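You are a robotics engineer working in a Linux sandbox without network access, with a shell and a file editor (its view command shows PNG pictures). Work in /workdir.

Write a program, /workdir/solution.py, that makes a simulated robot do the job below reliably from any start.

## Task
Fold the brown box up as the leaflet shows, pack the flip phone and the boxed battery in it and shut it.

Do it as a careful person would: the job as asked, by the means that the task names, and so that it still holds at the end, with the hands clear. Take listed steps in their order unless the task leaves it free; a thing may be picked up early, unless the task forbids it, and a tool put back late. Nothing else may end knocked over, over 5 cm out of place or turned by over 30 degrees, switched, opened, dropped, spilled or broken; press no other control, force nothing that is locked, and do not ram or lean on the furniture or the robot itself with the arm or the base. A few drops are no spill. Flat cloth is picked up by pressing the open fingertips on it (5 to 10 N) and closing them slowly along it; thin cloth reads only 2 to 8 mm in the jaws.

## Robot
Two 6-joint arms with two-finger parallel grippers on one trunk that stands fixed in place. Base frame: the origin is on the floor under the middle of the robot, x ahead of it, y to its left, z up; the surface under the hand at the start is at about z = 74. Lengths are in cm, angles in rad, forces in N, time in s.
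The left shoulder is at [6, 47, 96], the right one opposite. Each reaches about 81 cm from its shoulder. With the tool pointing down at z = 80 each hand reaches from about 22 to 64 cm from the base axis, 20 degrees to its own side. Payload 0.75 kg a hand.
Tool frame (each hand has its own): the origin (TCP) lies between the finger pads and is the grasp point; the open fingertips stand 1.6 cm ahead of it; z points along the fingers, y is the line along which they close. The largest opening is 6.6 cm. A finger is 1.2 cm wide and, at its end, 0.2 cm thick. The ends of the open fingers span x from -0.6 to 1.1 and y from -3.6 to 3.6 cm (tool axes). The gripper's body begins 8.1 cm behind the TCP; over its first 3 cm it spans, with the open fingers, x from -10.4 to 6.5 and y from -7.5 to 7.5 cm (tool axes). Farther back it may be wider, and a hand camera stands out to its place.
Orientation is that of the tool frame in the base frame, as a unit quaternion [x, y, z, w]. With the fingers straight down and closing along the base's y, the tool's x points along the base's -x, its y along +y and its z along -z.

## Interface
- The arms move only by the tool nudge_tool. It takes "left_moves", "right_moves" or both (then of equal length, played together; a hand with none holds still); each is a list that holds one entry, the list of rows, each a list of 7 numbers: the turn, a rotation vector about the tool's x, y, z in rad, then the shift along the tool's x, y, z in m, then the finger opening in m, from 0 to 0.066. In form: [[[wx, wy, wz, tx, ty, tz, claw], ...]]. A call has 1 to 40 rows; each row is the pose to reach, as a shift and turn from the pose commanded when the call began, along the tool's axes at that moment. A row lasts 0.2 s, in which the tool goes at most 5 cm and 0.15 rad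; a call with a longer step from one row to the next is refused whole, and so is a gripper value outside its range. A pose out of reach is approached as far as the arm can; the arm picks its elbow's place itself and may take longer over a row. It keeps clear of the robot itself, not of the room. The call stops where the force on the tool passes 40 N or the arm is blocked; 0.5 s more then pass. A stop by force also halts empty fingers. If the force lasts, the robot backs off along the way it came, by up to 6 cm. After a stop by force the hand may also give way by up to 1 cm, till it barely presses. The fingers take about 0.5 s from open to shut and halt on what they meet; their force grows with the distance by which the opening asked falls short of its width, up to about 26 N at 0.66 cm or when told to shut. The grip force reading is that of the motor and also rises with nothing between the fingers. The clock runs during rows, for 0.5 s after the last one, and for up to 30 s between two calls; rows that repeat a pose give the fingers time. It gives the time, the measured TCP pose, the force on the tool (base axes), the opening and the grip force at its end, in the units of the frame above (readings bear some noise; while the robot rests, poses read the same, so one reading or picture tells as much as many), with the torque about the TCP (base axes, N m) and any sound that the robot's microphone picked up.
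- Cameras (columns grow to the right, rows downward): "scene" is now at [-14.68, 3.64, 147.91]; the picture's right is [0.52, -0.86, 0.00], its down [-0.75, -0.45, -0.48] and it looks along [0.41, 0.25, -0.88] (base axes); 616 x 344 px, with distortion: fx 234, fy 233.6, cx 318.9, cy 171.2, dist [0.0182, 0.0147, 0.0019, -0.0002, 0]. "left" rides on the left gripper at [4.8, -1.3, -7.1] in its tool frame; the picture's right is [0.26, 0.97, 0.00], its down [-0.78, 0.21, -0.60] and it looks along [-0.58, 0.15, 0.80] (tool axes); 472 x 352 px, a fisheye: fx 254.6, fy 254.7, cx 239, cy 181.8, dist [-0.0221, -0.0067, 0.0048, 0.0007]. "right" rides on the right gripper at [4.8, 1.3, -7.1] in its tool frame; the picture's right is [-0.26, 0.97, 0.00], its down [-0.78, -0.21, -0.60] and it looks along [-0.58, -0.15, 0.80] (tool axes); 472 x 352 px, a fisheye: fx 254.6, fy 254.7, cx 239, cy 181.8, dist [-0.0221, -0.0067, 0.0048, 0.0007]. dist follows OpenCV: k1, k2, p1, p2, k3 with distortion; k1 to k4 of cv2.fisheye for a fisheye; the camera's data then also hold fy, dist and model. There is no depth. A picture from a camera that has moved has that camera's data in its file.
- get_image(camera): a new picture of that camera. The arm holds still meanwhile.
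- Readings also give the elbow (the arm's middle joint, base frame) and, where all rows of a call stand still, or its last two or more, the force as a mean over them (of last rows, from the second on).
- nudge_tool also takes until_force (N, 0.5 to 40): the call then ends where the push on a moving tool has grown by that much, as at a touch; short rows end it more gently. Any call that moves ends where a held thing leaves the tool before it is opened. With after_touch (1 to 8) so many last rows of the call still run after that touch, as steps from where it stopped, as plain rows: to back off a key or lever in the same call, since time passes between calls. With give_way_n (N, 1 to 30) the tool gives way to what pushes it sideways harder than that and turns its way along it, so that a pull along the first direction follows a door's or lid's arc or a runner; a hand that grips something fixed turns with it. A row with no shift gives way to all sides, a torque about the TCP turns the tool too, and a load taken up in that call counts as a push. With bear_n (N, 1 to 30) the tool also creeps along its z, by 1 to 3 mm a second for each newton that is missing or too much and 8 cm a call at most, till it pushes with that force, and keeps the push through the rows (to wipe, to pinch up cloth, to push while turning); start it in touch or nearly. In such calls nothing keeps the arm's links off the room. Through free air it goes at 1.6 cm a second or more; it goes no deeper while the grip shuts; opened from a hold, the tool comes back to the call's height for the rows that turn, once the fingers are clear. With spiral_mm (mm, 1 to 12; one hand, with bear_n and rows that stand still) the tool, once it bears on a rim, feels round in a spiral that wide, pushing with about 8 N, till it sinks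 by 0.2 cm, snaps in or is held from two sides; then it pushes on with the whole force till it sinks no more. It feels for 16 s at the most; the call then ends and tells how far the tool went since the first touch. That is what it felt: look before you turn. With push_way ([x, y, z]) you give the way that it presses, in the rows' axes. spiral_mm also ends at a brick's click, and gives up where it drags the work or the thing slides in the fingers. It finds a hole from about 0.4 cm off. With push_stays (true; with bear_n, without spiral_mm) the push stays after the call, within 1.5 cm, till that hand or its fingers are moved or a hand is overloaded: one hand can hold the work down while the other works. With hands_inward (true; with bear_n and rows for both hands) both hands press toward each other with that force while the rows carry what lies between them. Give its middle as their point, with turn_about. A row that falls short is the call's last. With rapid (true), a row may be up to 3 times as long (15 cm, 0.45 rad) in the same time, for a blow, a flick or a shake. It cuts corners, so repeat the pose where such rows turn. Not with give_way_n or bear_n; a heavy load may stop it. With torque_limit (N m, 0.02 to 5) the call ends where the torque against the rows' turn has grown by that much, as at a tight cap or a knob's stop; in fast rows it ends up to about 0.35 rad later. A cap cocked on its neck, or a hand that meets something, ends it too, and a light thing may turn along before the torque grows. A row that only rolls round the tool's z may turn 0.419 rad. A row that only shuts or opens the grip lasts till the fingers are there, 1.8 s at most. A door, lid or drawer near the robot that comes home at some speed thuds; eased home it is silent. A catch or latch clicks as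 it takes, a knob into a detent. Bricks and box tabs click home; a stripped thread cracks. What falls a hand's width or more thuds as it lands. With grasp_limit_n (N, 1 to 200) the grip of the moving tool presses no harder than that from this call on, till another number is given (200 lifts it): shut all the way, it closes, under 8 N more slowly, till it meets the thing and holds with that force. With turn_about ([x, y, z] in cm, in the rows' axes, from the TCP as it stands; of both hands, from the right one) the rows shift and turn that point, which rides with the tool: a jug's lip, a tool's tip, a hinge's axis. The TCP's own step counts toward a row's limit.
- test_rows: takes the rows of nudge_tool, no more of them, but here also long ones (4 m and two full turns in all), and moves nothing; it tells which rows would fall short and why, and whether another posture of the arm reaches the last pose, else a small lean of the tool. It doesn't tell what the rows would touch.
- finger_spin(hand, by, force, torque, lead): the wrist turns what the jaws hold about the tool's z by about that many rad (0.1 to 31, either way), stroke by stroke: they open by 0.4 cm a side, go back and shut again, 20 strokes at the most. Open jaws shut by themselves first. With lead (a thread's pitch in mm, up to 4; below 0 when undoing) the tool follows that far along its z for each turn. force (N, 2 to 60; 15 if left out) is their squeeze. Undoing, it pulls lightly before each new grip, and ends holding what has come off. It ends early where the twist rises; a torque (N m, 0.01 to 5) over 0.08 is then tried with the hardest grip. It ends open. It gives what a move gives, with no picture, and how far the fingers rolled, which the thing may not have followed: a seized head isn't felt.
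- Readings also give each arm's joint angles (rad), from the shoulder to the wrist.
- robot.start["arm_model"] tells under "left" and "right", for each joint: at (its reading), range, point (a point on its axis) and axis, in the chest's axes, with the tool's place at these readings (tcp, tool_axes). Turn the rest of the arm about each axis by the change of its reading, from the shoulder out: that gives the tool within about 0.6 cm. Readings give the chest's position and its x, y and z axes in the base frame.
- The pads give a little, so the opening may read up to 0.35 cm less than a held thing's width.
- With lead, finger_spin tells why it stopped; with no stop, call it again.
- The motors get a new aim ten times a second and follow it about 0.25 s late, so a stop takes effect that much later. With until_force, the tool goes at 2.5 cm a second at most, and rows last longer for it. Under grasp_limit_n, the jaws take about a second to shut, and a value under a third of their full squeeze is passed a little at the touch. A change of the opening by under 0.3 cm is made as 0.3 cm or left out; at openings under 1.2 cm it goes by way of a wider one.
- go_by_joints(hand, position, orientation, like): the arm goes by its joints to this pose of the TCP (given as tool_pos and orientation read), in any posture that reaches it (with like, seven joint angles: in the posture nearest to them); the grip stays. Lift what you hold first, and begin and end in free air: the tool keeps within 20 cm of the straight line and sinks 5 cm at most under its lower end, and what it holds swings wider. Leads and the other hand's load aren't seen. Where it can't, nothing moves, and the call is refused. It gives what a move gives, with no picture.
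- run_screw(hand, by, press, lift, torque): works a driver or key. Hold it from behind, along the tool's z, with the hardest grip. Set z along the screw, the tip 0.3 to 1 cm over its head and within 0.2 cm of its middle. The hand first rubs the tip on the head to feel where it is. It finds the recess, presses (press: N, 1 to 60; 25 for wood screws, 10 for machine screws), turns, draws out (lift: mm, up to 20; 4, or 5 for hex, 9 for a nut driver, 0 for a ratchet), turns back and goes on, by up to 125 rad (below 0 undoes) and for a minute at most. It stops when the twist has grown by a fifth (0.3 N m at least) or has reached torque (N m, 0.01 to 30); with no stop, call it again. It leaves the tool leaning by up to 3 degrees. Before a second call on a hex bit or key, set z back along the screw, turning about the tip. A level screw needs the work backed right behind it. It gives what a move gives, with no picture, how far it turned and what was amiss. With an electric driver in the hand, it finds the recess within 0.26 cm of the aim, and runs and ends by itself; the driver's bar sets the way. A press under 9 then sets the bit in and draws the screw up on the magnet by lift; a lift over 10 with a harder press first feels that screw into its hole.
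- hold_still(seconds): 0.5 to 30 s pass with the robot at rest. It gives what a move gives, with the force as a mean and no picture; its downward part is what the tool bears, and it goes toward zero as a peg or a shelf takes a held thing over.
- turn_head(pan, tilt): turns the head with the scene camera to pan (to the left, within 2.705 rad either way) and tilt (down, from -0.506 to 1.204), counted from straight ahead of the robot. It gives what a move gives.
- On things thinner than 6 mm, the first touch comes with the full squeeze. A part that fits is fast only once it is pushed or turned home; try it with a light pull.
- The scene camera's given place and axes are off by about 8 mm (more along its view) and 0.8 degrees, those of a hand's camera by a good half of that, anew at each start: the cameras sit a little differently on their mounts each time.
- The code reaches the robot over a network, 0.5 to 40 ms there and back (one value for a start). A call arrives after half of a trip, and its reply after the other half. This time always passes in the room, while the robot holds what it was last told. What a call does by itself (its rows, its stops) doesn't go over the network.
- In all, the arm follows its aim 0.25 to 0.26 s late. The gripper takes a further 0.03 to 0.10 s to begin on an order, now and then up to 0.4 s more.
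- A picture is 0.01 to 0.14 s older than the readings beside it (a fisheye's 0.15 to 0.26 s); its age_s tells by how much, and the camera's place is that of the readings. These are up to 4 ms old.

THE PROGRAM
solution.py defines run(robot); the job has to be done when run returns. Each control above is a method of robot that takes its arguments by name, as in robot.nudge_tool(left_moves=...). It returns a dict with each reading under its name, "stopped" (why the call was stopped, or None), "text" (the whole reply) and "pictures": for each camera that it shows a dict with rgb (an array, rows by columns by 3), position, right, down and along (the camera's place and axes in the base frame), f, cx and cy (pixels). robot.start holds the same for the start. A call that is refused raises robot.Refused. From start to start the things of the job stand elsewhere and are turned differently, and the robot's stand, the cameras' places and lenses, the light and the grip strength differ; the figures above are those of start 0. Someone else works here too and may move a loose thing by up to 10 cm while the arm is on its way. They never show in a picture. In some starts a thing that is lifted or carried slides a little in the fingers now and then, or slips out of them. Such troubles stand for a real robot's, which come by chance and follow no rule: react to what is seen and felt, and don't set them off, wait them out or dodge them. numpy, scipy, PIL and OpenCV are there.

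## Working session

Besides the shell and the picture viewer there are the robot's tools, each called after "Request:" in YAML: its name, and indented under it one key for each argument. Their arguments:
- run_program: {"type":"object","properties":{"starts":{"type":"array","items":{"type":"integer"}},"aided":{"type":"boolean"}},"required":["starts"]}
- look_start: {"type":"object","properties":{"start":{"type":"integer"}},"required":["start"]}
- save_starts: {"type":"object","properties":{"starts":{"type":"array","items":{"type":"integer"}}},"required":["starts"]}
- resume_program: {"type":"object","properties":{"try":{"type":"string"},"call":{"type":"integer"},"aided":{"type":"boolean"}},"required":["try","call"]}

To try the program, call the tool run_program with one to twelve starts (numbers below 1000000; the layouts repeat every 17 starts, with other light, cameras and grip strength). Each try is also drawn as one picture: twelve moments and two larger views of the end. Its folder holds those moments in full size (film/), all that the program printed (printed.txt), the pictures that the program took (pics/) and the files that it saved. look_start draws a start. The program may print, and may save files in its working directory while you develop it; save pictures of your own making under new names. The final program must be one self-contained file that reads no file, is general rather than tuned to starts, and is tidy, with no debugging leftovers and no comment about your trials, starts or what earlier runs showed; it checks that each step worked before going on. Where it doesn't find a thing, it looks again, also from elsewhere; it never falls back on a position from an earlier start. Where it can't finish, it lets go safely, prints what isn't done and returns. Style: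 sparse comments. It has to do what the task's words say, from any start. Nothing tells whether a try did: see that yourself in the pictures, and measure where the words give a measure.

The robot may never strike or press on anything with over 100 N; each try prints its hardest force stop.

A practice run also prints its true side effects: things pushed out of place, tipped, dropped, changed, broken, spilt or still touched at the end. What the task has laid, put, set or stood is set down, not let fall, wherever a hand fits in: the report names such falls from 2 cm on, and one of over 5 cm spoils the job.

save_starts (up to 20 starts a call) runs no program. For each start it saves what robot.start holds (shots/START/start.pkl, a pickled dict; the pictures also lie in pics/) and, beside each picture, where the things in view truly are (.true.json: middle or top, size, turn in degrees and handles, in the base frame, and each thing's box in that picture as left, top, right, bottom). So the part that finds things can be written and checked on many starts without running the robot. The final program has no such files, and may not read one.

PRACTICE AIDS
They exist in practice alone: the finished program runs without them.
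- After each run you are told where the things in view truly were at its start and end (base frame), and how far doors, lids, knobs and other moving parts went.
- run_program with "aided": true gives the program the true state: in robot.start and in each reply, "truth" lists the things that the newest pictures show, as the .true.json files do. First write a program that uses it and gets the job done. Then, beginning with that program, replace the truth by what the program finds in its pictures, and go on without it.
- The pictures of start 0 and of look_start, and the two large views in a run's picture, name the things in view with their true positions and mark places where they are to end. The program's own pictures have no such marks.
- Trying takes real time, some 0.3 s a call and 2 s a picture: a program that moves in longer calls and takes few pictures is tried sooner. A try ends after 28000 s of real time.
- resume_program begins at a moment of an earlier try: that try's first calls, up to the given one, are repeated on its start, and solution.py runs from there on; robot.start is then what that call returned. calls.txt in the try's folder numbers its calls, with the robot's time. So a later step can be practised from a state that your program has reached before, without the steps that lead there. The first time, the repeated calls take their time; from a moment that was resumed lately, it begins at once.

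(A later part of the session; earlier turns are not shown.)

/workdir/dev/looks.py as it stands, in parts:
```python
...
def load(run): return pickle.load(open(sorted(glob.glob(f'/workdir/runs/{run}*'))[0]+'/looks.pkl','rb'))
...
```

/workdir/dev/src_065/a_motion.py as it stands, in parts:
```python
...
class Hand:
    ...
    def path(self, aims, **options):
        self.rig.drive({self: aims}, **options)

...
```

View /workdir/runs/066_start53/film.png

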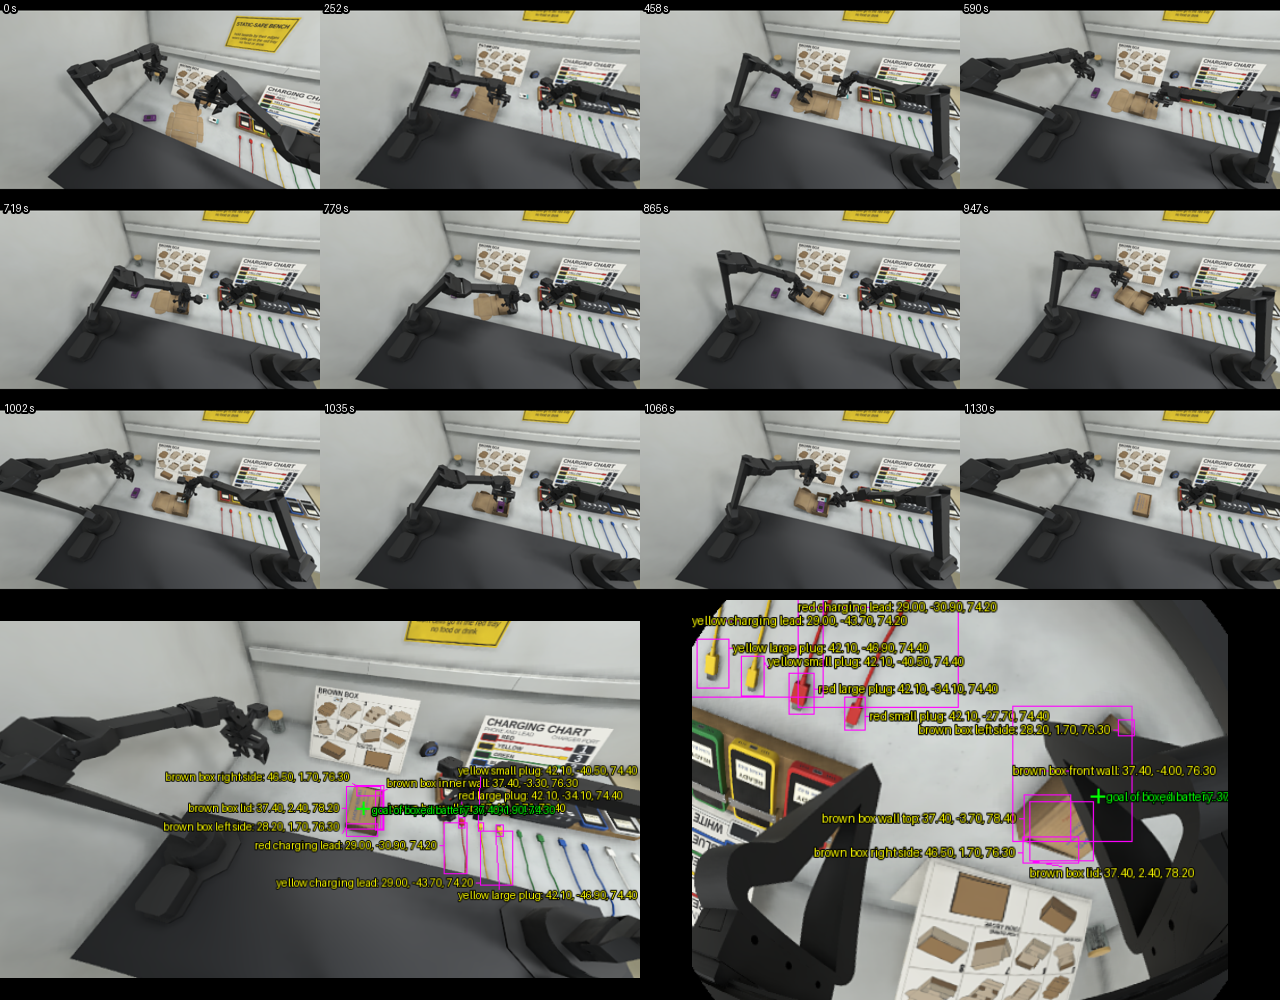

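```bash
cd /workdir && ls runs/066_start53/pics | grep png | tail -30 | tr '\n' ' '; echo; sed -n '1880,1921p' solution.py
```

```text
666_scene.png 669_scene.png 671_right.png 675_right.png 684_right.png 685_right.png 686_scene.png 694_right.png 695_right.png 696_scene.png 699_scene.png 701_left.png 705_left.png 712_left.png 713_left.png 714_scene.png 723_left.png 724_left.png 725_scene.png 729_right.png 730_scene.png 735_left.png 736_scene.png 746_left.png 747_scene.png 755_right.png 756_scene.png 771_left.png 772_right.png 773_scene.png 
            if lowest(hand.p, hand.R, hand.gap) < self.safe_height():
                with suppress(Trouble):
                    hand.path([aim(hand.at(), hand.R, hand.gap)], touch=True)
                    hand.path([aim(gap=OPEN if hand.width() > 0.1 else 0)], hold=2, touch=True)
                    hand.shift(UP - 4 * hand.R[:, 2], UP * 5 - 4 * hand.R[:, 2])
        for hand in self.right, self.left:
            with suppress(Trouble):
                self.park(hand)

    def steps(self):
        return (('finding the box', self.survey), ('clearing the table', self.clear_table),
                ('folding the sides', self.fold_sides), ('folding the ears', self.fold_ears),
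                ('folding the front wall', self.fold_front), ('folding the wings and the flap', self.fold_lid_flaps),
                ('packing', self.pack_things), ('shutting the lid', self.shut))

    def attempt(self, step):
        for tries_left in range(7, -1, -1):
            try:
                return step()
            except Trouble as trouble:
                if not tries_left:
                    raise Failure(str(trouble))
                self.recover()

    def recover(self):
        self.withdraw()
        if self.tracker.found:
            self.disturb(1.5)
            with suppress(Trouble):
                self.look(self.left, self.right, guesses=self.doubts)


def run(robot):
    job = Job(robot)
    steps = job.steps()
    for done, (_, step) in enumerate(steps):
        try:
            job.attempt(step)
        except Failure as reason:
            print(f'Not done: {", ".join(name for name, _ in steps[done:])} ({reason}).')
            break
    job.withdraw()
```

```bash
cd /workdir && cat > dev/final_montage.py <<'EOF'
import sys, glob, json, os
import numpy as np
from PIL import Image, ImageDraw
run=sys.argv[1]
dirs=sorted(glob.glob(f'runs/{run}_start*'))
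def crop(path, pt, half=34, scale=3):
    j=json.load(open(path[:-4]+'.json'))
    d=np.array(pt)-np.array(j['position'])
    z=d@np.array(j['along']); u=j['cx']+j['f']*(d@np.array(j['right']))/z; v=j['cy']+j['f']*(d@np.array(j['down']))/z
    im=Image.open(path).convert('RGB').crop((int(u-half),int(v-half),int(u+half),int(v+half)))
    return im.resize((2*half*scale,)*2, Image.BICUBIC)
tiles=[]
for d in dirs:
    sc=sorted(glob.glob(d+'/pics/*_scene.png'))
    a=[crop(p,[38,2.5,76]) for p in (sc[-4],sc[-1])]
    t=Image.new('RGB',(a[0].width*2,a[0].height))
    for i,x in enumerate(a): t.paste(x,(i*x.width,0))
    ImageDraw.Draw(t).text((3,3),d.split('start')[1],fill=(255,0,0))
    tiles.append(t)
w,h=tiles[0].size
M=Image.new('RGB',(3*(w+6),((len(tiles)+2)//3)*(h+6)))
for i,t in enumerate(tiles): M.paste(t,((i%3)*(w+6),(i//3)*(h+6)))
M.save('/tmp/m.png')
EOF
cat runs/066_start53/pics/773_scene.json | head -c 500; python3 dev/final_montage.py 066
```

```text
{"position": [-13.06, 1.96, 148.79], "right": [0.2482, -0.9687, 0.0], "down": [-0.7871, -0.2017, -0.5829], "along": [0.5646, 0.1447, -0.8126], "f": 220.4, "cx": 318.9, "cy": 171.2, "fy": 220.1, "dist": [0.0182, 0.0147, 0.0019, -0.0002, 0], "model": "radial", "age_s": 0.051}
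```

View /tmp/m.png

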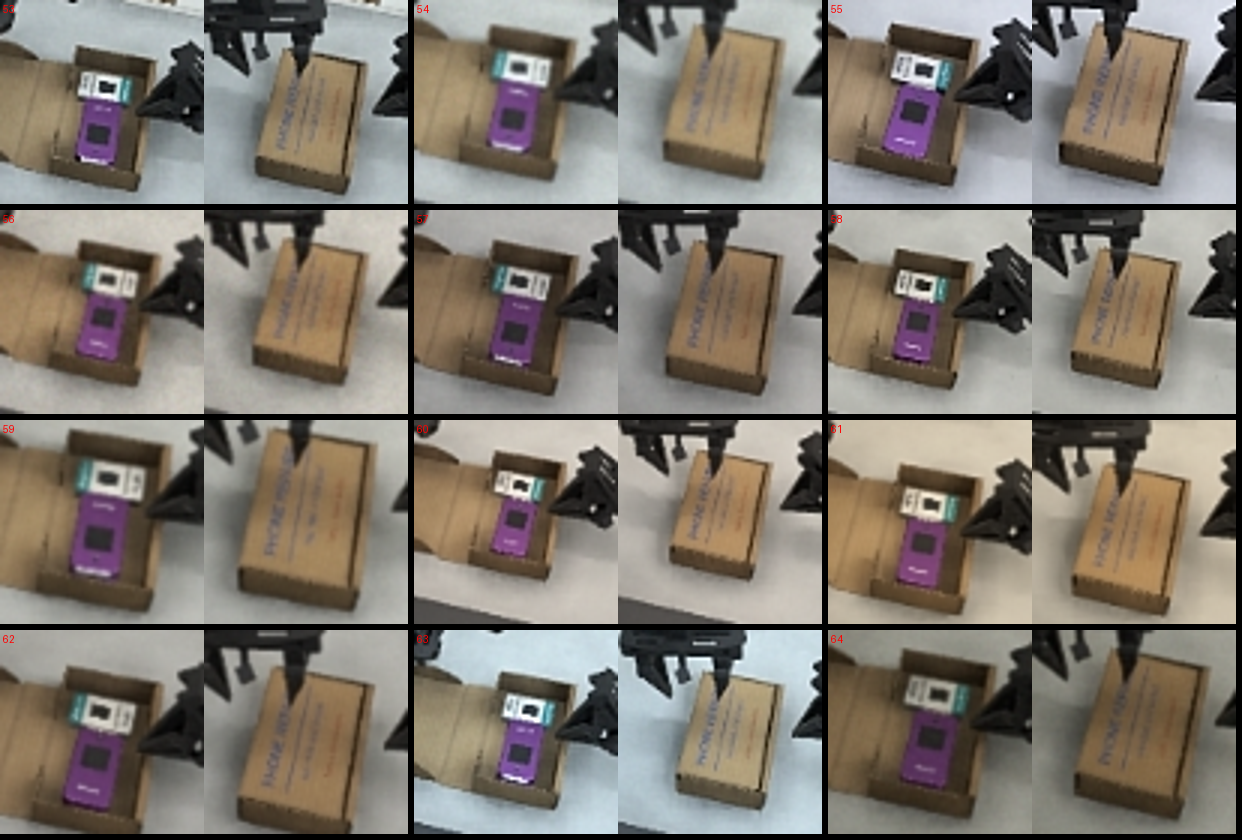

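Request:
run_program:
  starts: [65,66,67,68,69]

```text
start 65: the program ran to its end; ended at 1218 s after 818 calls; force stops 1, the hardest at 40 N; side effects: none; picture: runs/067_start65/film.png
truly, at the start (base frame, cm): brown box middle [37.2, 8.6, 74.1], turned -82.0 degrees; flip phone middle [30.8, 37.3, 74.9], turned -78.0 degrees; brown box inside top [37.3, 8.7, 74.3], turned -82.0 degrees; boxed battery middle [53.7, -10.7, 74.8], turned 57.0 degrees; brown box right front ear middle [30.7, -3.6, 74.1], turned to -0.0 degrees (shut 90.0, open 0.0); brown box left side middle [35.7, 19.9, 74.1], turned to 0.0 degrees (shut 90.0, open 0.0); brown box right side middle [38.6, -2.6, 74.1], turned to 0.0 degrees (shut 90.0, open 0.0); brown box left back ear middle [43.4, 20.9, 74.1], turned to 0.0 degrees (shut 90.0, open 0.0); brown box left front ear middle [27.7, 18.8, 74.1], turned to -0.0 degrees (shut 90.0, open 0.0); brown box wall top middle [26.9, 7.3, 74.1], turned to -0.0 degrees (shut 90.0, open 0.0); brown box inner wall middle [24.5, 7.0, 74.1], turned to -0.0 degrees (shut 90.0, open 0.0); brown box front wall middle [29.4, 7.6, 74.1], turned to -0.0 degrees (shut 90.0, open 0.0); brown box left lid wing middle [51.1, 20.8, 74.1], turned to 0.0 degrees (shut 90.0, open 0.0); brown box right back ear middle [46.3, -1.5, 74.1], turned to 0.0 degrees (shut 90.0, open 0.0); brown box back wall middle [44.9, 9.7, 74.1], turned to -0.0 degrees (shut 90.0, open 0.0); red charging lead middle [29.0, -30.9, 74.2]
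truly, at the end (base frame, cm): brown box inside top [38.3, 3.5, 74.3], turned -1.0 degrees; red charging lead middle [29.0, -30.9, 74.2]; red small plug middle [42.1, -27.7, 74.4], turned -90.0 degrees; red large plug middle [42.1, -34.1, 74.4], turned -90.0 degrees; brown box wall top middle [38.2, -2.0, 78.4], turned to 93.9 degrees (shut 90.0, open 0.0); brown box left front ear middle [31.8, -2.0, 76.3], turned to 89.5 degrees (shut 90.0, open 0.0); brown box front wall middle [38.2, -2.4, 76.3], turned to 89.3 degrees (shut 90.0, open 0.0); brown box inner wall middle [38.2, -1.7, 76.3], turned to 85.2 degrees (shut 90.0, open 0.0); brown box lid flap middle [38.2, -1.2, 76.4], turned to 84.9 degrees (shut 90.0, open 0.0); yellow small plug middle [42.1, -40.5, 74.4], turned -90.0 degrees; yellow charging lead middle [29.0, -43.7, 74.2]; brown box lid middle [38.3, 4.0, 78.3], turned to 94.6 degrees (shut 90.0, open 0.0); brown box left side middle [29.1, 3.4, 76.3], turned to 90.0 degrees (shut 90.0, open 0.0); brown box left lid wing middle [29.7, 3.9, 76.7], turned to 95.4 degrees (shut 90.0, open 0.0); yellow large plug middle [42.1, -46.9, 74.4], turned -90.0 degrees; brown box right side middle [47.4, 3.2, 76.3], turned to 89.8 degrees (shut 90.0, open 0.0)
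truly, parts that move: brown box right front ear turns from 90 (shut) to 0 (open) degrees: -0 at the start, -24.6 to 155.9 on the way, 89.5 at the end; brown box left side turns from 90 (shut) to 0 (open) degrees: 0 at the start, 0 to 153.7 on the way, 90 at the end; brown box right side turns from 90 (shut) to 0 (open) degrees: 0 at the start, 0 to 146.4 on the way, 89.8 at the end; brown box left back ear turns from 90 (shut) to 0 (open) degrees: 0 at the start, -56.4 to 155.6 on the way, 89.3 at the end; brown box left front ear turns from 90 (shut) to 0 (open) degrees: -0 at the start, -56.5 to 155 on the way, 89.5 at the end; brown box wall top turns from 90 (shut) to 0 (open) degrees: -0 at the start, -0 to 98.7 on the way, 93.9 at the end; brown box inner wall turns from 90 (shut) to 0 (open) degrees: -0 at the start, -1.4 to 109.9 on the way, 85.2 at the end; brown box front wall turns from 90 (shut) to 0 (open) degrees: -0 at the start, -0.2 to 90.7 on the way, 89.3 at the end

start 66: the program ran to its end; ended at 1031 s after 699 calls; force stops 0; side effects: none; picture: runs/067_start66/film.png
truly, at the start (base frame, cm): brown box middle [35.6, 18.3, 74.1], turned -85.0 degrees; flip phone middle [42.5, 40.0, 74.9], turned -86.0 degrees; brown box inside top [35.8, 18.3, 74.3], turned -85.0 degrees; boxed battery middle [30.3, -14.0, 74.8], turned -48.0 degrees; brown box right front ear middle [28.7, 6.3, 74.1], turned to -0.0 degrees (shut 90.0, open 0.0); brown box right side middle [36.7, 7.1, 74.1], turned to 0.0 degrees (shut 90.0, open 0.0); brown box front wall middle [27.8, 17.6, 74.1], turned to -0.0 degrees (shut 90.0, open 0.0); brown box wall top middle [25.4, 17.4, 74.1], turned to -0.0 degrees (shut 90.0, open 0.0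); brown box right back ear middle [44.4, 7.8, 74.1], turned to 0.0 degrees (shut 90.0, open 0.0); brown box inner wall middle [22.9, 17.2, 74.1], turned to -0.0 degrees (shut 90.0, open 0.0); brown box back wall middle [43.4, 19.0, 74.1], turned to -0.0 degrees (shut 90.0, open 0.0); brown box right lid wing middle [51.9, 9.5, 74.1], turned to 0.0 degrees (shut 90.0, open 0.0); brown box left back ear middle [42.3, 30.3, 74.1], turned to 0.0 degrees (shut 90.0, open 0.0); brown box left lid wing middle [50.0, 29.9, 74.1], turned to 0.0 degrees (shut 90.0, open 0.0); brown box left side middle [34.6, 29.6, 74.1], turned to 0.0 degrees (shut 90.0, open 0.0); brown box left front ear middle [26.6, 28.9, 74.1], turned to -0.0 degrees (shut 90.0, open 0.0)
truly, at the end (base frame, cm): brown box middle [36.9, 2.2, 74.1], turned -2.0 degrees; brown box inside top [36.9, 2.3, 74.3], turned -2.0 degrees; red charging lead middle [29.0, -30.9, 74.2]; red small plug middle [42.1, -27.7, 74.4], turned -90.0 degrees; brown box wall top middle [36.7, -3.2, 78.4], turned to 93.9 degrees (shut 90.0, open 0.0); red large plug middle [42.1, -34.1, 74.4], turned -90.0 degrees; brown box left front ear middle [30.3, -3.0, 76.3], turned to 89.5 degrees (shut 90.0, open 0.0); brown box front wall middle [36.7, -3.5, 76.3], turned to 89.3 degrees (shut 90.0, open 0.0); brown box inner wall middle [36.7, -2.8, 76.3], turned to 85.2 degrees (shut 90.0, open 0.0); brown box lid flap middle [36.7, -2.4, 76.4], turned to 85.1 degrees (shut 90.0, open 0.0); yellow small plug middle [42.1, -40.5, 74.4], turned -90.0 degrees; yellow charging lead middle [29.0, -43.7, 74.2]; brown box lid middle [36.9, 2.9, 78.3], turned to 94.4 degrees (shut 90.0, open 0.0); brown box left side middle [27.7, 2.4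, 76.3], turned to 89.9 degrees (shut 90.0, open 0.0); brown box left lid wing middle [28.3, 2.9, 76.8], turned to 93.8 degrees (shut 90.0, open 0.0); brown box right side middle [46.0, 1.9, 76.3], turned to 89.8 degrees (shut 90.0, open 0.0)
truly, parts that move: brown box right front ear turns from 90 (shut) to 0 (open) degrees: -0 at the start, -24.7 to 155.3 on the way, 89.5 at the end; brown box right side turns from 90 (shut) to 0 (open) degrees: 0 at the start, 0 to 146.3 on the way, 89.8 at the end; brown box front wall turns from 90 (shut) to 0 (open) degrees: -0 at the start, -0.2 to 90.8 on the way, 89.3 at the end; brown box wall top turns from 90 (shut) to 0 (open) degrees: -0 at the start, -0.1 to 98.5 on the way, 93.9 at the end; brown box right back ear turns from 90 (shut) to 0 (open) degrees: 0 at the start, -24.7 to 158.8 on the way, 89.3 at the end; brown box inner wall turns from 90 (shut) to 0 (open) degrees: -0 at the start, -1.4 to 109.6 on the way, 85.2 at the end; brown box back wall turns from 90 (shut) to 0 (open) degrees: -0 at the start, -1.5 to 90.6 on the way, 87.2 at the end; brown box right lid wing turns from 90 (shut) to 0 (open) degrees: 0 at the start, 0 to 161.5 on the way, 94.6 at the end

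start 67: the program ran to its end; ended at 1020 s after 721 calls; force stops 0; side effects: none; picture: runs/067_start67/film.png
truly, at the start (base frame, cm): brown box middle [35.9, 12.7, 74.1], turned -54.0 degrees; flip phone middle [35.9, 46.1, 74.9], turned 133.0 degrees; brown box inside top [36.0, 12.8, 74.3], turned -54.0 degrees; boxed battery middle [29.8, -9.7, 74.8], turned -44.0 degrees; brown box left back ear middle [35.6, 26.4, 74.1], turned to 0.0 degrees (shut 90.0, open 0.0); brown box left lid wing middle [42.4, 30.0, 74.1], turned to 0.0 degrees (shut 90.0, open 0.0); brown box left side middle [29.3, 21.9, 74.1], turned to 0.0 degrees (shut 90.0, open 0.0); brown box inner wall middle [25.5, 5.3, 74.1], turned to -0.0 degrees (shut 90.0, open 0.0); brown box wall top middle [27.5, 6.7, 74.1], turned to -0.0 degrees (shut 90.0, open 0.0); brown box right front ear middle [35.9, -1.1, 74.1], turned to -0.0 degrees (shut 90.0, open 0.0); brown box front wall middle [29.5, 8.2, 74.1], turned to -0.0 degrees (shut 90.0, open 0.0); brown box back wall middle [42.2, 17.3, 74.1], turned to -0.0 degrees (shut 90.0, open 0.0); brown box right side middle [42.4, 3.5, 74.1], turned to 0.0 degrees (shut 90.0, open 0.0); brown box left front ear middle [22.8, 17.3, 74.1], turned to -0.0 degrees (shut 90.0, open 0.0); brown box lid middle [48.2, 21.5, 74.1], turned to -0.0 degrees (shut 90.0, open 0.0); brown box lid flap middle [53.8, 25.5, 74.1], turned to 0.0 degrees (shut 90.0, open 0.0)
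truly, at the end (base frame, cm): brown box inside top [37.8, 2.4, 74.3], turned -1.0 degrees; red charging lead middle [34.0, -30.9, 74.2]; red small plug middle [47.1, -27.7, 74.4], turned -90.0 degrees; brown box wall top middle [37.7, -3.1, 78.4], turned to 94.0 degrees (shut 90.0, open 0.0); brown box left front ear middle [31.2, -3.0, 76.3], turned to 89.5 degrees (shut 90.0, open 0.0); brown box front wall middle [37.7, -3.4, 76.3], turned to 89.3 degrees (shut 90.0, open 0.0); brown box inner wall middle [37.7, -2.7, 76.3], turned to 85.0 degrees (shut 90.0, open 0.0); red large plug middle [47.1, -34.1, 74.4], turned -90.0 degrees; brown box lid flap middle [37.7, -2.3, 76.5], turned to 85.3 degrees (shut 90.0, open 0.0); yellow charging lead middle [34.0, -43.7, 74.2]; brown box left side middle [28.6, 2.4, 76.3], turned to 89.8 degrees (shut 90.0, open 0.0); brown box lid middle [37.8, 2.9, 78.3], turned to 94.1 degrees (shut 90.0, open 0.0); yellow small plug middle [47.1, -40.5, 74.4], turned -90.0 degrees; brown box left lid wing middle [29.2, 2.9, 76.8], turned to 95.8 degrees (shut 90.0, open 0.0); brown box right side middle [46.9, 2.1, 76.3], turned to 89.8 degrees (shut 90.0, open 0.0); yellow large plug middle [47.1, -46.9, 74.4], turned -90.0 degrees
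truly, parts that move: brown box left back ear turns from 90 (shut) to 0 (open) degrees: 0 at the start, -33.8 to 154.1 on the way, 89.3 at the end; brown box left lid wing turns from 90 (shut) to 0 (open) degrees: 0 at the start, 0 to 164.4 on the way, 95.8 at the end; brown box left side turns from 90 (shut) to 0 (open) degrees: 0 at the start, 0 to 149.6 on the way, 89.8 at the end; brown box inner wall turns from 90 (shut) to 0 (open) degrees: -0 at the start, -0.5 to 109.8 on the way, 85 at the end; brown box wall top turns from 90 (shut) to 0 (open) degrees: -0 at the start, -0.1 to 98 on the way, 94 at the end; brown box right front ear turns from 90 (shut) to 0 (open) degrees: -0 at the start, -29 to 156.7 on the way, 89.5 at the end; brown box front wall turns from 90 (shut) to 0 (open) degrees: -0 at the start, -0.2 to 90.7 on the way, 89.3 at the end; brown box back wall turns from 90 (shut) to 0 (open) degrees: -0 at the start, -0.5 to 90.6 on the way, 87.2 at the end

start 68: the program ran to its end; ended at 1078 s after 706 calls; force stops 0; side effects: none; picture: runs/067_start68/film.png
truly, at the start (base frame, cm): brown box middle [35.6, 15.4, 74.1], turned -108.0 degrees; flip phone middle [43.4, 42.3, 74.9], turned -143.0 degrees; brown box inside top [35.8, 15.4, 74.3], turned -108.0 degrees; boxed battery middle [43.8, -9.8, 74.8], turned 30.0 degrees; brown box right side middle [32.1, 4.6, 74.1], turned to 0.0 degrees (shut 90.0, open 0.0); brown box right front ear middle [24.5, 7.1, 74.1], turned to -0.0 degrees (shut 90.0, open 0.0); brown box right back ear middle [39.5, 2.3, 74.1], turned to 0.0 degrees (shut 90.0, open 0.0); brown box front wall middle [28.2, 17.8, 74.1], turned to -0.0 degrees (shut 90.0, open 0.0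); brown box right lid wing middle [47.1, 0.9, 74.1], turned to 0.0 degrees (shut 90.0, open 0.0); brown box left front ear middle [31.5, 28.6, 74.1], turned to -0.0 degrees (shut 90.0, open 0.0); brown box wall top middle [25.8, 18.6, 74.1], turned to -0.0 degrees (shut 90.0, open 0.0); brown box left side middle [39.1, 26.2, 74.1], turned to 0.0 degrees (shut 90.0, open 0.0); brown box back wall middle [43.1, 13.0, 74.1], turned to -0.0 degrees (shut 90.0, open 0.0); brown box inner wall middle [23.5, 19.3, 74.1], turned to -0.0 degrees (shut 90.0, open 0.0); brown box left back ear middle [46.5, 23.8, 74.1], turned to 0.0 degrees (shut 90.0, open 0.0); brown box lid middle [50.0, 10.7, 74.1], turned to -0.0 degrees (shut 90.0, open 0.0)
truly, at the end (base frame, cm): brown box inside top [38.1, 2.0, 74.3], turned 0.0 degrees; red charging lead middle [29.0, -25.9, 74.2]; red small plug middle [42.1, -22.7, 74.4], turned -90.0 degrees; red large plug middle [42.1, -29.1, 74.4], turned -90.0 degrees; brown box wall top middle [38.1, -3.5, 78.4], turned to 94.0 degrees (shut 90.0, open 0.0); yellow small plug middle [42.1, -35.5, 74.4], turned -90.0 degrees; yellow charging lead middle [29.0, -38.7, 74.2]; brown box left front ear middle [31.6, -3.5, 76.3], turned to 89.5 degrees (shut 90.0, open 0.0); brown box front wall middle [38.1, -3.8, 76.3], turned to 89.3 degrees (shut 90.0, open 0.0); brown box inner wall middle [38.1, -3.1, 76.3], turned to 85.0 degrees (shut 90.0, open 0.0); brown box lid flap middle [38.1, -2.7, 76.4], turned to 85.0 degrees (shut 90.0, open 0.0); yellow large plug middle [42.1, -41.9, 74.4], turned -90.0 degrees; brown box left side middle [28.9, 1.9, 76.3], turned to 89.8 degrees (shut 90.0, open 0.0); brown box lid middle [38.1, 2.6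, 78.3], turned to 94.5 degrees (shut 90.0, open 0.0); brown box left lid wing middle [29.5, 2.4, 76.7], turned to 95.2 degrees (shut 90.0, open 0.0); brown box right side middle [47.2, 1.9, 76.3], turned to 89.8 degrees (shut 90.0, open 0.0)
truly, parts that move: brown box right side turns from 90 (shut) to 0 (open) degrees: 0 at the start, 0 to 142.4 on the way, 89.8 at the end; brown box right front ear turns from 90 (shut) to 0 (open) degrees: -0 at the start, -12.9 to 157 on the way, 89.5 at the end; brown box right back ear turns from 90 (shut) to 0 (open) degrees: 0 at the start, -13.2 to 157.6 on the way, 89.3 at the end; brown box front wall turns from 90 (shut) to 0 (open) degrees: -0 at the start, -0.3 to 91 on the way, 89.3 at the end; brown box right lid wing turns from 90 (shut) to 0 (open) degrees: 0 at the start, 0 to 164.3 on the way, 97 at the end; brown box left front ear turns from 90 (shut) to 0 (open) degrees: -0 at the start, -22.8 to 155.3 on the way, 89.5 at the end; brown box wall top turns from 90 (shut) to 0 (open) degrees: -0 at the start, -0.1 to 98.4 on the way, 94 at the end; brown box left side turns from 90 (shut) to 0 (open) degrees: 0 at the start, 0 to 146.1 on the way, 89.8 at the end

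start 69: the program ran to its end; ended at 1235 s after 827 calls; force stops 0; side effects: none; picture: runs/067_start69/film.png
truly, at the start (base frame, cm): brown box middle [37.2, 15.3, 74.1], turned -103.0 degrees; flip phone middle [48.8, 40.7, 74.9], turned 165.0 degrees; brown box inside top [37.3, 15.3, 74.3], turned -103.0 degrees; boxed battery middle [45.6, -14.4, 74.8], turned -53.0 degrees; brown box right front ear middle [26.8, 6.1, 74.1], turned to -0.0 degrees (shut 90.0, open 0.0); brown box right side middle [34.6, 4.3, 74.1], turned to 0.0 degrees (shut 90.0, open 0.0); brown box right back ear middle [42.2, 2.6, 74.1], turned to 0.0 degrees (shut 90.0, open 0.0); brown box front wall middle [29.5, 17.1, 74.1], turned to -0.0 degrees (shut 90.0, open 0.0); brown box wall top middle [27.1, 17.6, 74.1], turned to -0.0 degrees (shut 90.0, open 0.0); brown box left front ear middle [31.9, 28.1, 74.1], turned to -0.0 degrees (shut 90.0, open 0.0); brown box inner wall middle [24.7, 18.2, 74.1], turned to -0.0 degrees (shut 90.0, open 0.0); brown box left side middle [39.7, 26.3, 74.1], turned to 0.0 degrees (shut 90.0, open 0.0); brown box right lid wing middle [49.8, 1.9, 74.1], turned to 0.0 degrees (shut 90.0, open 0.0); brown box back wall middle [44.8, 13.6, 74.1], turned to -0.0 degrees (shut 90.0, open 0.0); brown box left back ear middle [47.2, 24.6, 74.1], turned to 0.0 degrees (shut 90.0, open 0.0); brown box lid middle [51.9, 11.9, 74.1], turned to -0.0 degrees (shut 90.0, open 0.0)
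truly, at the end (base frame, cm): brown box inside top [38.0, 1.7, 74.3], turned -1.0 degrees; red charging lead middle [34.0, -30.9, 74.2]; brown box wall top middle [37.9, -3.9, 78.4], turned to 94.1 degrees (shut 90.0, open 0.0); red small plug middle [47.1, -27.7, 74.4], turned -90.0 degrees; brown box front wall middle [37.9, -4.2, 76.3], turned to 89.3 degrees (shut 90.0, open 0.0); brown box inner wall middle [37.9, -3.5, 76.3], turned to 84.9 degrees (shut 90.0, open 0.0); brown box lid flap middle [37.9, -3.0, 76.6], turned to 86.1 degrees (shut 90.0, open 0.0); red large plug middle [47.1, -34.1, 74.4], turned -90.0 degrees; yellow charging lead middle [34.0, -43.7, 74.2]; brown box lid middle [38.0, 2.2, 78.4], turned to 93.4 degrees (shut 90.0, open 0.0); brown box left side middle [28.9, 1.7, 76.3], turned to 89.8 degrees (shut 90.0, open 0.0); brown box left lid wing middle [29.3, 2.1, 76.9], turned to 90.5 degrees (shut 90.0, open 0.0); yellow small plug middle [47.1, -40.5, 74.4], turned -90.0 degrees; brown box right side middle [47.2, 1.3, 76.3], turned to 89.8 degrees (shut 90.0, open 0.0); brown box left back ear middle [31.4, 7.0, 76.3], turned to 89.3 degrees (shut 90.0, open 0.0); yellow large plug middle [47.1, -46.9, 74.4], turned -90.0 degrees
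truly, parts that move: brown box right front ear turns from 90 (shut) to 0 (open) degrees: -0 at the start, -23.8 to 155.1 on the way, 89.5 at the end; brown box right side turns from 90 (shut) to 0 (open) degrees: 0 at the start, 0 to 146.6 on the way, 89.8 at the end; brown box right back ear turns from 90 (shut) to 0 (open) degrees: 0 at the start, -24.2 to 157.3 on the way, 89.3 at the end; brown box front wall turns from 90 (shut) to 0 (open) degrees: -0 at the start, -0.3 to 90.7 on the way, 89.3 at the end; brown box wall top turns from 90 (shut) to 0 (open) degrees: -0 at the start, -0.1 to 98.3 on the way, 94.1 at the end; brown box left front ear turns from 90 (shut) to 0 (open) degrees: -0 at the start, -31.6 to 154.6 on the way, 89.5 at the end; brown box inner wall turns from 90 (shut) to 0 (open) degrees: -0 at the start, -0.2 to 108.1 on the way, 84.9 at the end; brown box left side turns from 90 (shut) to 0 (open) degrees: 0 at the start, 0 to 147.4 on the way, 89.8 at the end
```

```bash
cd /workdir; for s in 53 59 61; do echo == $s; grep -v "nudge_tool$\|get_image$" runs/066_start$s/calls.txt | head -12; done; head -5 runs/066_start53/calls.txt
```

```text
== 53
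1 1.2 s turn_head
2 2.0 s go_by_joints
4 6.7 s go_by_joints
122 172.3 s hold_still
135 201.4 s hold_still
230 338.8 s hold_still
240 366.9 s hold_still
249 393.9 s hold_still
288 453.3 s hold_still
307 480.1 s hold_still
335 519.1 s hold_still
354 545.4 s hold_still
== 59
1 1.2 s turn_head
2 1.9 s go_by_joints
4 6.0 s go_by_joints
93 135.1 s hold_still
106 164.6 s hold_still
183 283.5 s hold_still
222 343.4 s hold_still
241 368.5 s hold_still
267 405.7 s hold_still
286 431.4 s hold_still
358 545.5 s hold_still
468 691.0 s hold_still
== 61
1 1.2 s turn_head
2 2.0 s go_by_joints
4 6.3 s go_by_joints
118 166.2 s hold_still
200 290.2 s hold_still
210 318.1 s hold_still
250 378.9 s hold_still
269 404.2 s hold_still
297 442.5 s hold_still
314 467.5 s hold_still
373 557.8 s hold_still
481 702.7 s hold_still
1 1.2 s turn_head
2 2.0 s go_by_joints
3 6.0 s nudge_tool
4 6.7 s go_by_joints
5 8.7 s nudge_tool
```

```bash
cd /workdir; for s in 65 66 67 68 69; do echo "== $s: $(wc -c < runs/067_start$s/printed.txt) bytes printed"; done; python3 dev/final_montage.py 067; cmp solution.py runs/067_start69/solution.py && cmp solution.py runs/066_start53/solution.py && echo same program
```

```text
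== 65: 0 bytes printed
== 66: 0 bytes printed
== 67: 0 bytes printed
== 68: 0 bytes printed
== 69: 0 bytes printed
same program
```

View /tmp/m.png

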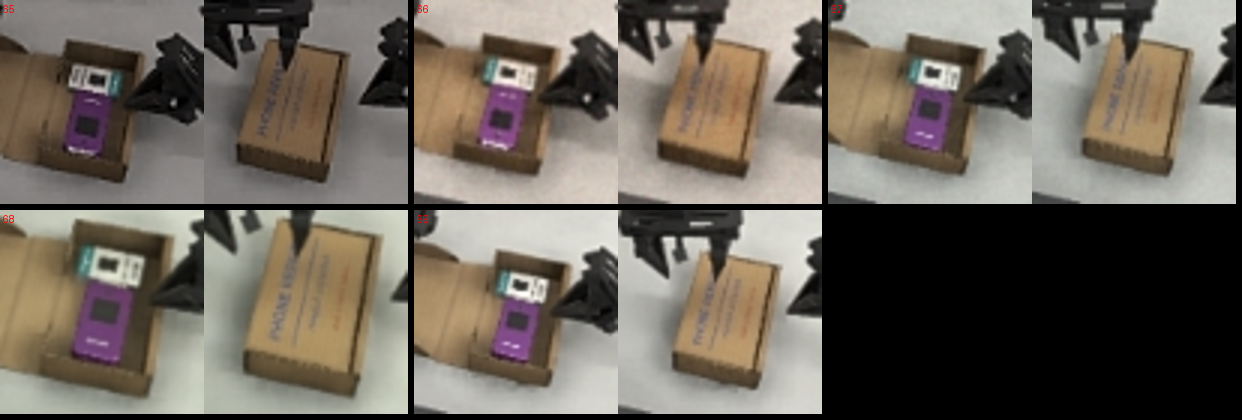

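View /workdir/runs/067_start69/film.png

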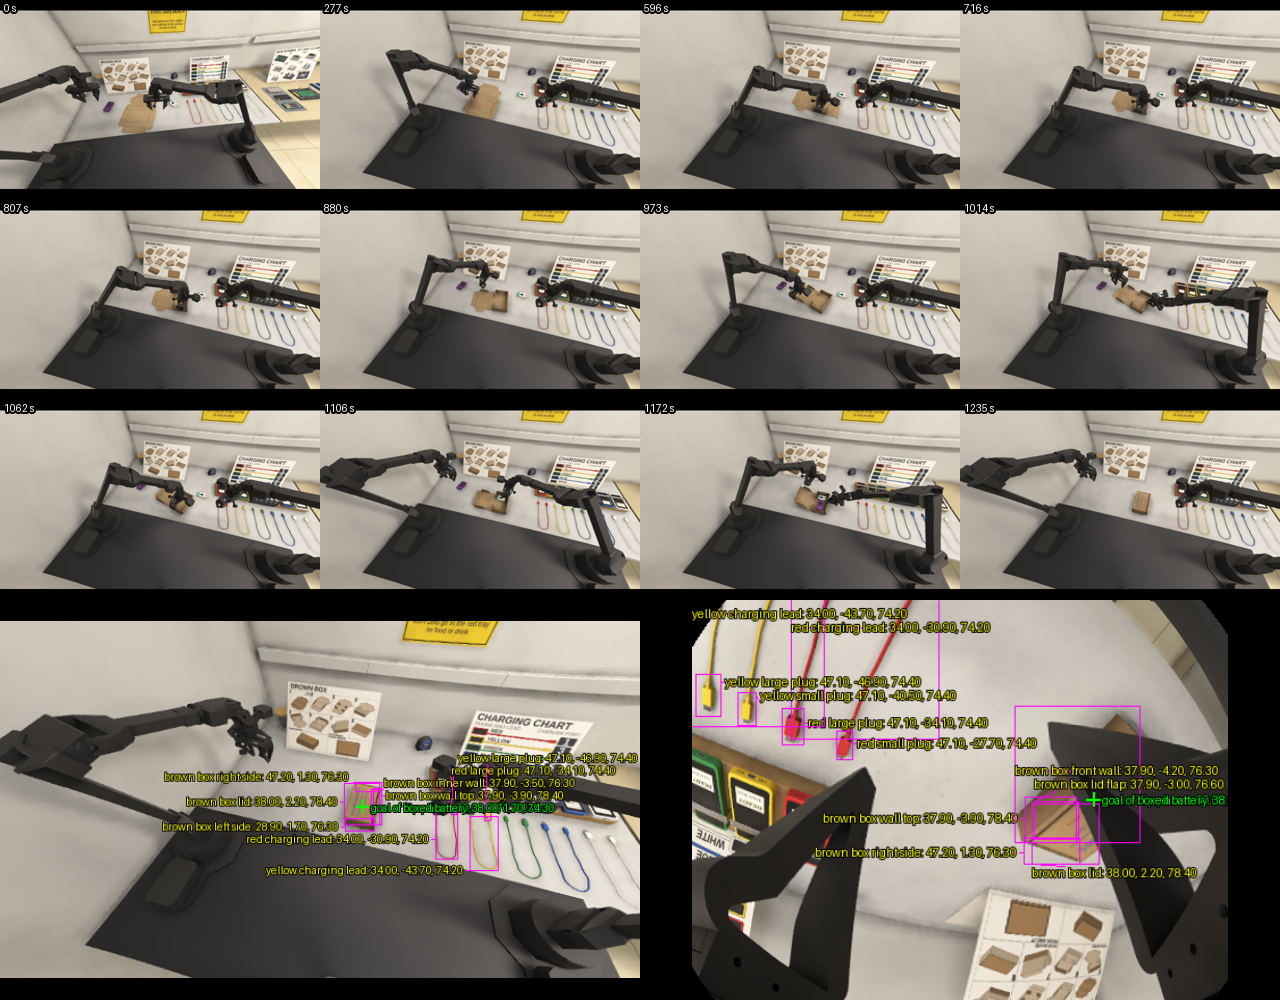

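```bash
cd /workdir && grep -n "^import\|^from" solution.py; echo; grep -n '#\|"""' solution.py | cut -c1-150; echo; grep -n -i "sleep\|debug\|pickle\|imwrite\|np.load\|np.save\|json" solution.py
```

```text
6:import re
7:from collections import namedtuple
8:from contextlib import suppress
9:from itertools import product
11:import cv2
12:import numpy as np
13:from scipy.optimize import minimize
14:from scipy.spatial.transform import Rotation

1:"""Fold the brown mailer box, pack the flip phone and the boxed battery, and shut it.
5:"""
24:    """A step went wrong and may be tried again."""
28:    """The job cannot be finished."""
31:# ---------------------------------------------------------------- geometry
83:    """Tool pointing along a level way and down by the elevation; at roll 0 the jaws are level."""
87:# ---------------------------------------------------------------- arms
99:    """The tool point `tip` at p, pushing with a force; what is left out stays as it is."""
158:    """Aims are true poses; the command lies beyond them by sag, friction, backlash and the wanted push."""
192:        """Rows are relative, so the command is given in full at first and after a call that left it in doubt."""
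200:        """Joint angles for an aim; where the arm is too short, the tool leans toward the shoulder."""
232:        """Go through free air with the fingertips at least so high over the table."""
284:                    # narrow openings are asked for at once, as each change there goes by way of a wider one
326:        """Rows that go on after a stop, which has reset the commands of both hands to where they are."""
335:        """Play the aims of one or both hands. Free moves also learn how far the joints sag."""
344:                # a pinched flap that slides in the jaws is no reason to stop
363:# ---------------------------------------------------------------- the blank
377:    """Name: parent, a point of the crease, the way from the crease into the panel, outline."""
402:    """The card as a tree of rigid panels, with sample points along its cut edges and creases."""
433:        """The seated hem hides the slots, the front ears and the inner wall's cut edges."""
445:        """Poses of the panels for x, y, heading and the crease angles (rad)."""
455:        """Distance to the first panel on each ray (inf for none) and that panel."""
466:        """The edges seen from a point: places, directions, outward ways, panels and kinds."""
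516:# ---------------------------------------------------------------- pictures
523:    """Colour of the light grey that fills much of every picture, as logs of R/G and B/G."""
531:    """A picture with its colour classes and the arm's reading at that moment."""
578:        """Edge strength (1 is a sure edge) at half-pixel steps across each edge, and where it can be seen."""
602:# ---------------------------------------------------------------- tracking
621:    """An iterated Kalman filter on picture edges: box pose, creases, camera mounts and joint errors."""
660:        """The camera's place and axes, how each state moves it, and the tool's pose."""
702:        """Rows of a weighted least-squares problem from the edges found within so many pixels."""
731:        """For each edge that should show: its panel, its kind and how well the picture bears it out (0 to 1)."""
758:        """The new state, its covariance and the share of the outline that fits."""
788:        """The image as it lies on a level plane; rows run along x and columns along y."""
794:        """Find the box anywhere on the table by its brown outline. Gives x, y, heading and the share that fits."""
813:# ---------------------------------------------------------------- the things to pack
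818:# marks on the top face: colour class, weight, and the rectangle along and across the thing
846:    """The colour classes of the thing's marks, without the fingers."""
854:    """Best match of the thing's top face in a level window: its place and a score of up to 1."""
876:    """Middle, axes and score of a thing that need not lie level, from several views."""
907:# ---------------------------------------------------------------- the job
910:# where the box lies for each step: x, y and heading
917:# swing, elevation and roll of the hand for the first looks, which calibrate its arm and camera
920:# a point of the crease, the way into the flap, and the flap's length
925:# back wall, lid, the finger's place on the lid, the tool's elevation and its opening
936:    """How awkward a run of aims is at its worst: wrist angles, stretch, nearness to the stand and the bench's back."""
955:    """u and z on the outside of the inner wall, with the front wall and both hem creases turned so far."""
979:    # ---- the box as last seen
1021:    # ---- looking
1046:        """Fit the box to new pictures of these hands and of the scene camera, from the guess that suits them best."""
1069:        """Go to an aim that depends on the box, look from there, and follow if the box lies elsewhere."""
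1105:    # ---- moving the box
1108:        """The sense along a level line that suits the wrist for jaws pointing down, and the tool's axes."""
1114:        """Press the shut fingers on a flat thing and slide it over the table; gives how far they went."""
1144:        """Jaws astride the left side, for a pose of the box."""
1153:        """Take the box by its left side and bring it round, just clear of the table."""
1171:        """Pressing on the base slides the box; turning it needs a side that stands."""
1199:    # ---- sides, wings and flap
1202:        """One pass: the inner finger presses beside the crease while the outer one brings the flap up."""
1206:        # joint friction takes up part of the push where the hand leans toward its shoulder
1253:            # a hard squeeze makes the inner finger slide unless the rising flap already weighs on the hand
1278:        """Creases keep about 0.6 of a bend, so each is bent well past its place, and farther if it springs back."""
1303:    # ---- ears
1309:        """Sweep an ear in with the outer finger, then clamp it toward its side with both."""
1342:                # the finger rises on its way, so that the ear does not drag on the base or catch in the slot
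1379:    # ---- front wall and hem
1393:        """The jaws astride the front wall, with the inner finger's tip so high."""
1397:        """The left hand holds the base and the right one waits before the front wall."""
1409:        """Slide a finger under the inner wall's edge and lift."""
1428:        """The upper finger rolls the inner wall over while the lower one backs the front wall."""
1452:        """Clamp the hem and rock it, so that the tabs find their slots."""
1510:    # ---- phone and battery
1516:        """Pictures from one place after another."""
1542:        """Tool axes for taking a thing, and its turn on the way to the target; None if no grip suits."""
1556:        """Slide a thing that cannot be gripped where it lies toward open table."""
1589:        """A thing that slipped may lean on the box or lie on its rim: take it as it lies and lay it on the table."""
1617:        """Grip the thing across its width; gives the turn that it needs."""
1653:        """Carry low, rising only over the card; ends above the goal."""
1668:        """Look whether the held thing has slid in the fingers; gives its place."""
1742:    # ---- lid
1745:        """Lay the back of a finger on the front wall, with its tip clear of the seams."""
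1758:        """Swing lid and back wall up by a wing, so that they stay off the table."""
1817:        """The right finger bends the flap in behind the front wall while the left hand brings the lid down."""
1862:    # ---- the whole
1875:        """Put down what is held, ease off, draw both hands back along their fingers and park them."""
```

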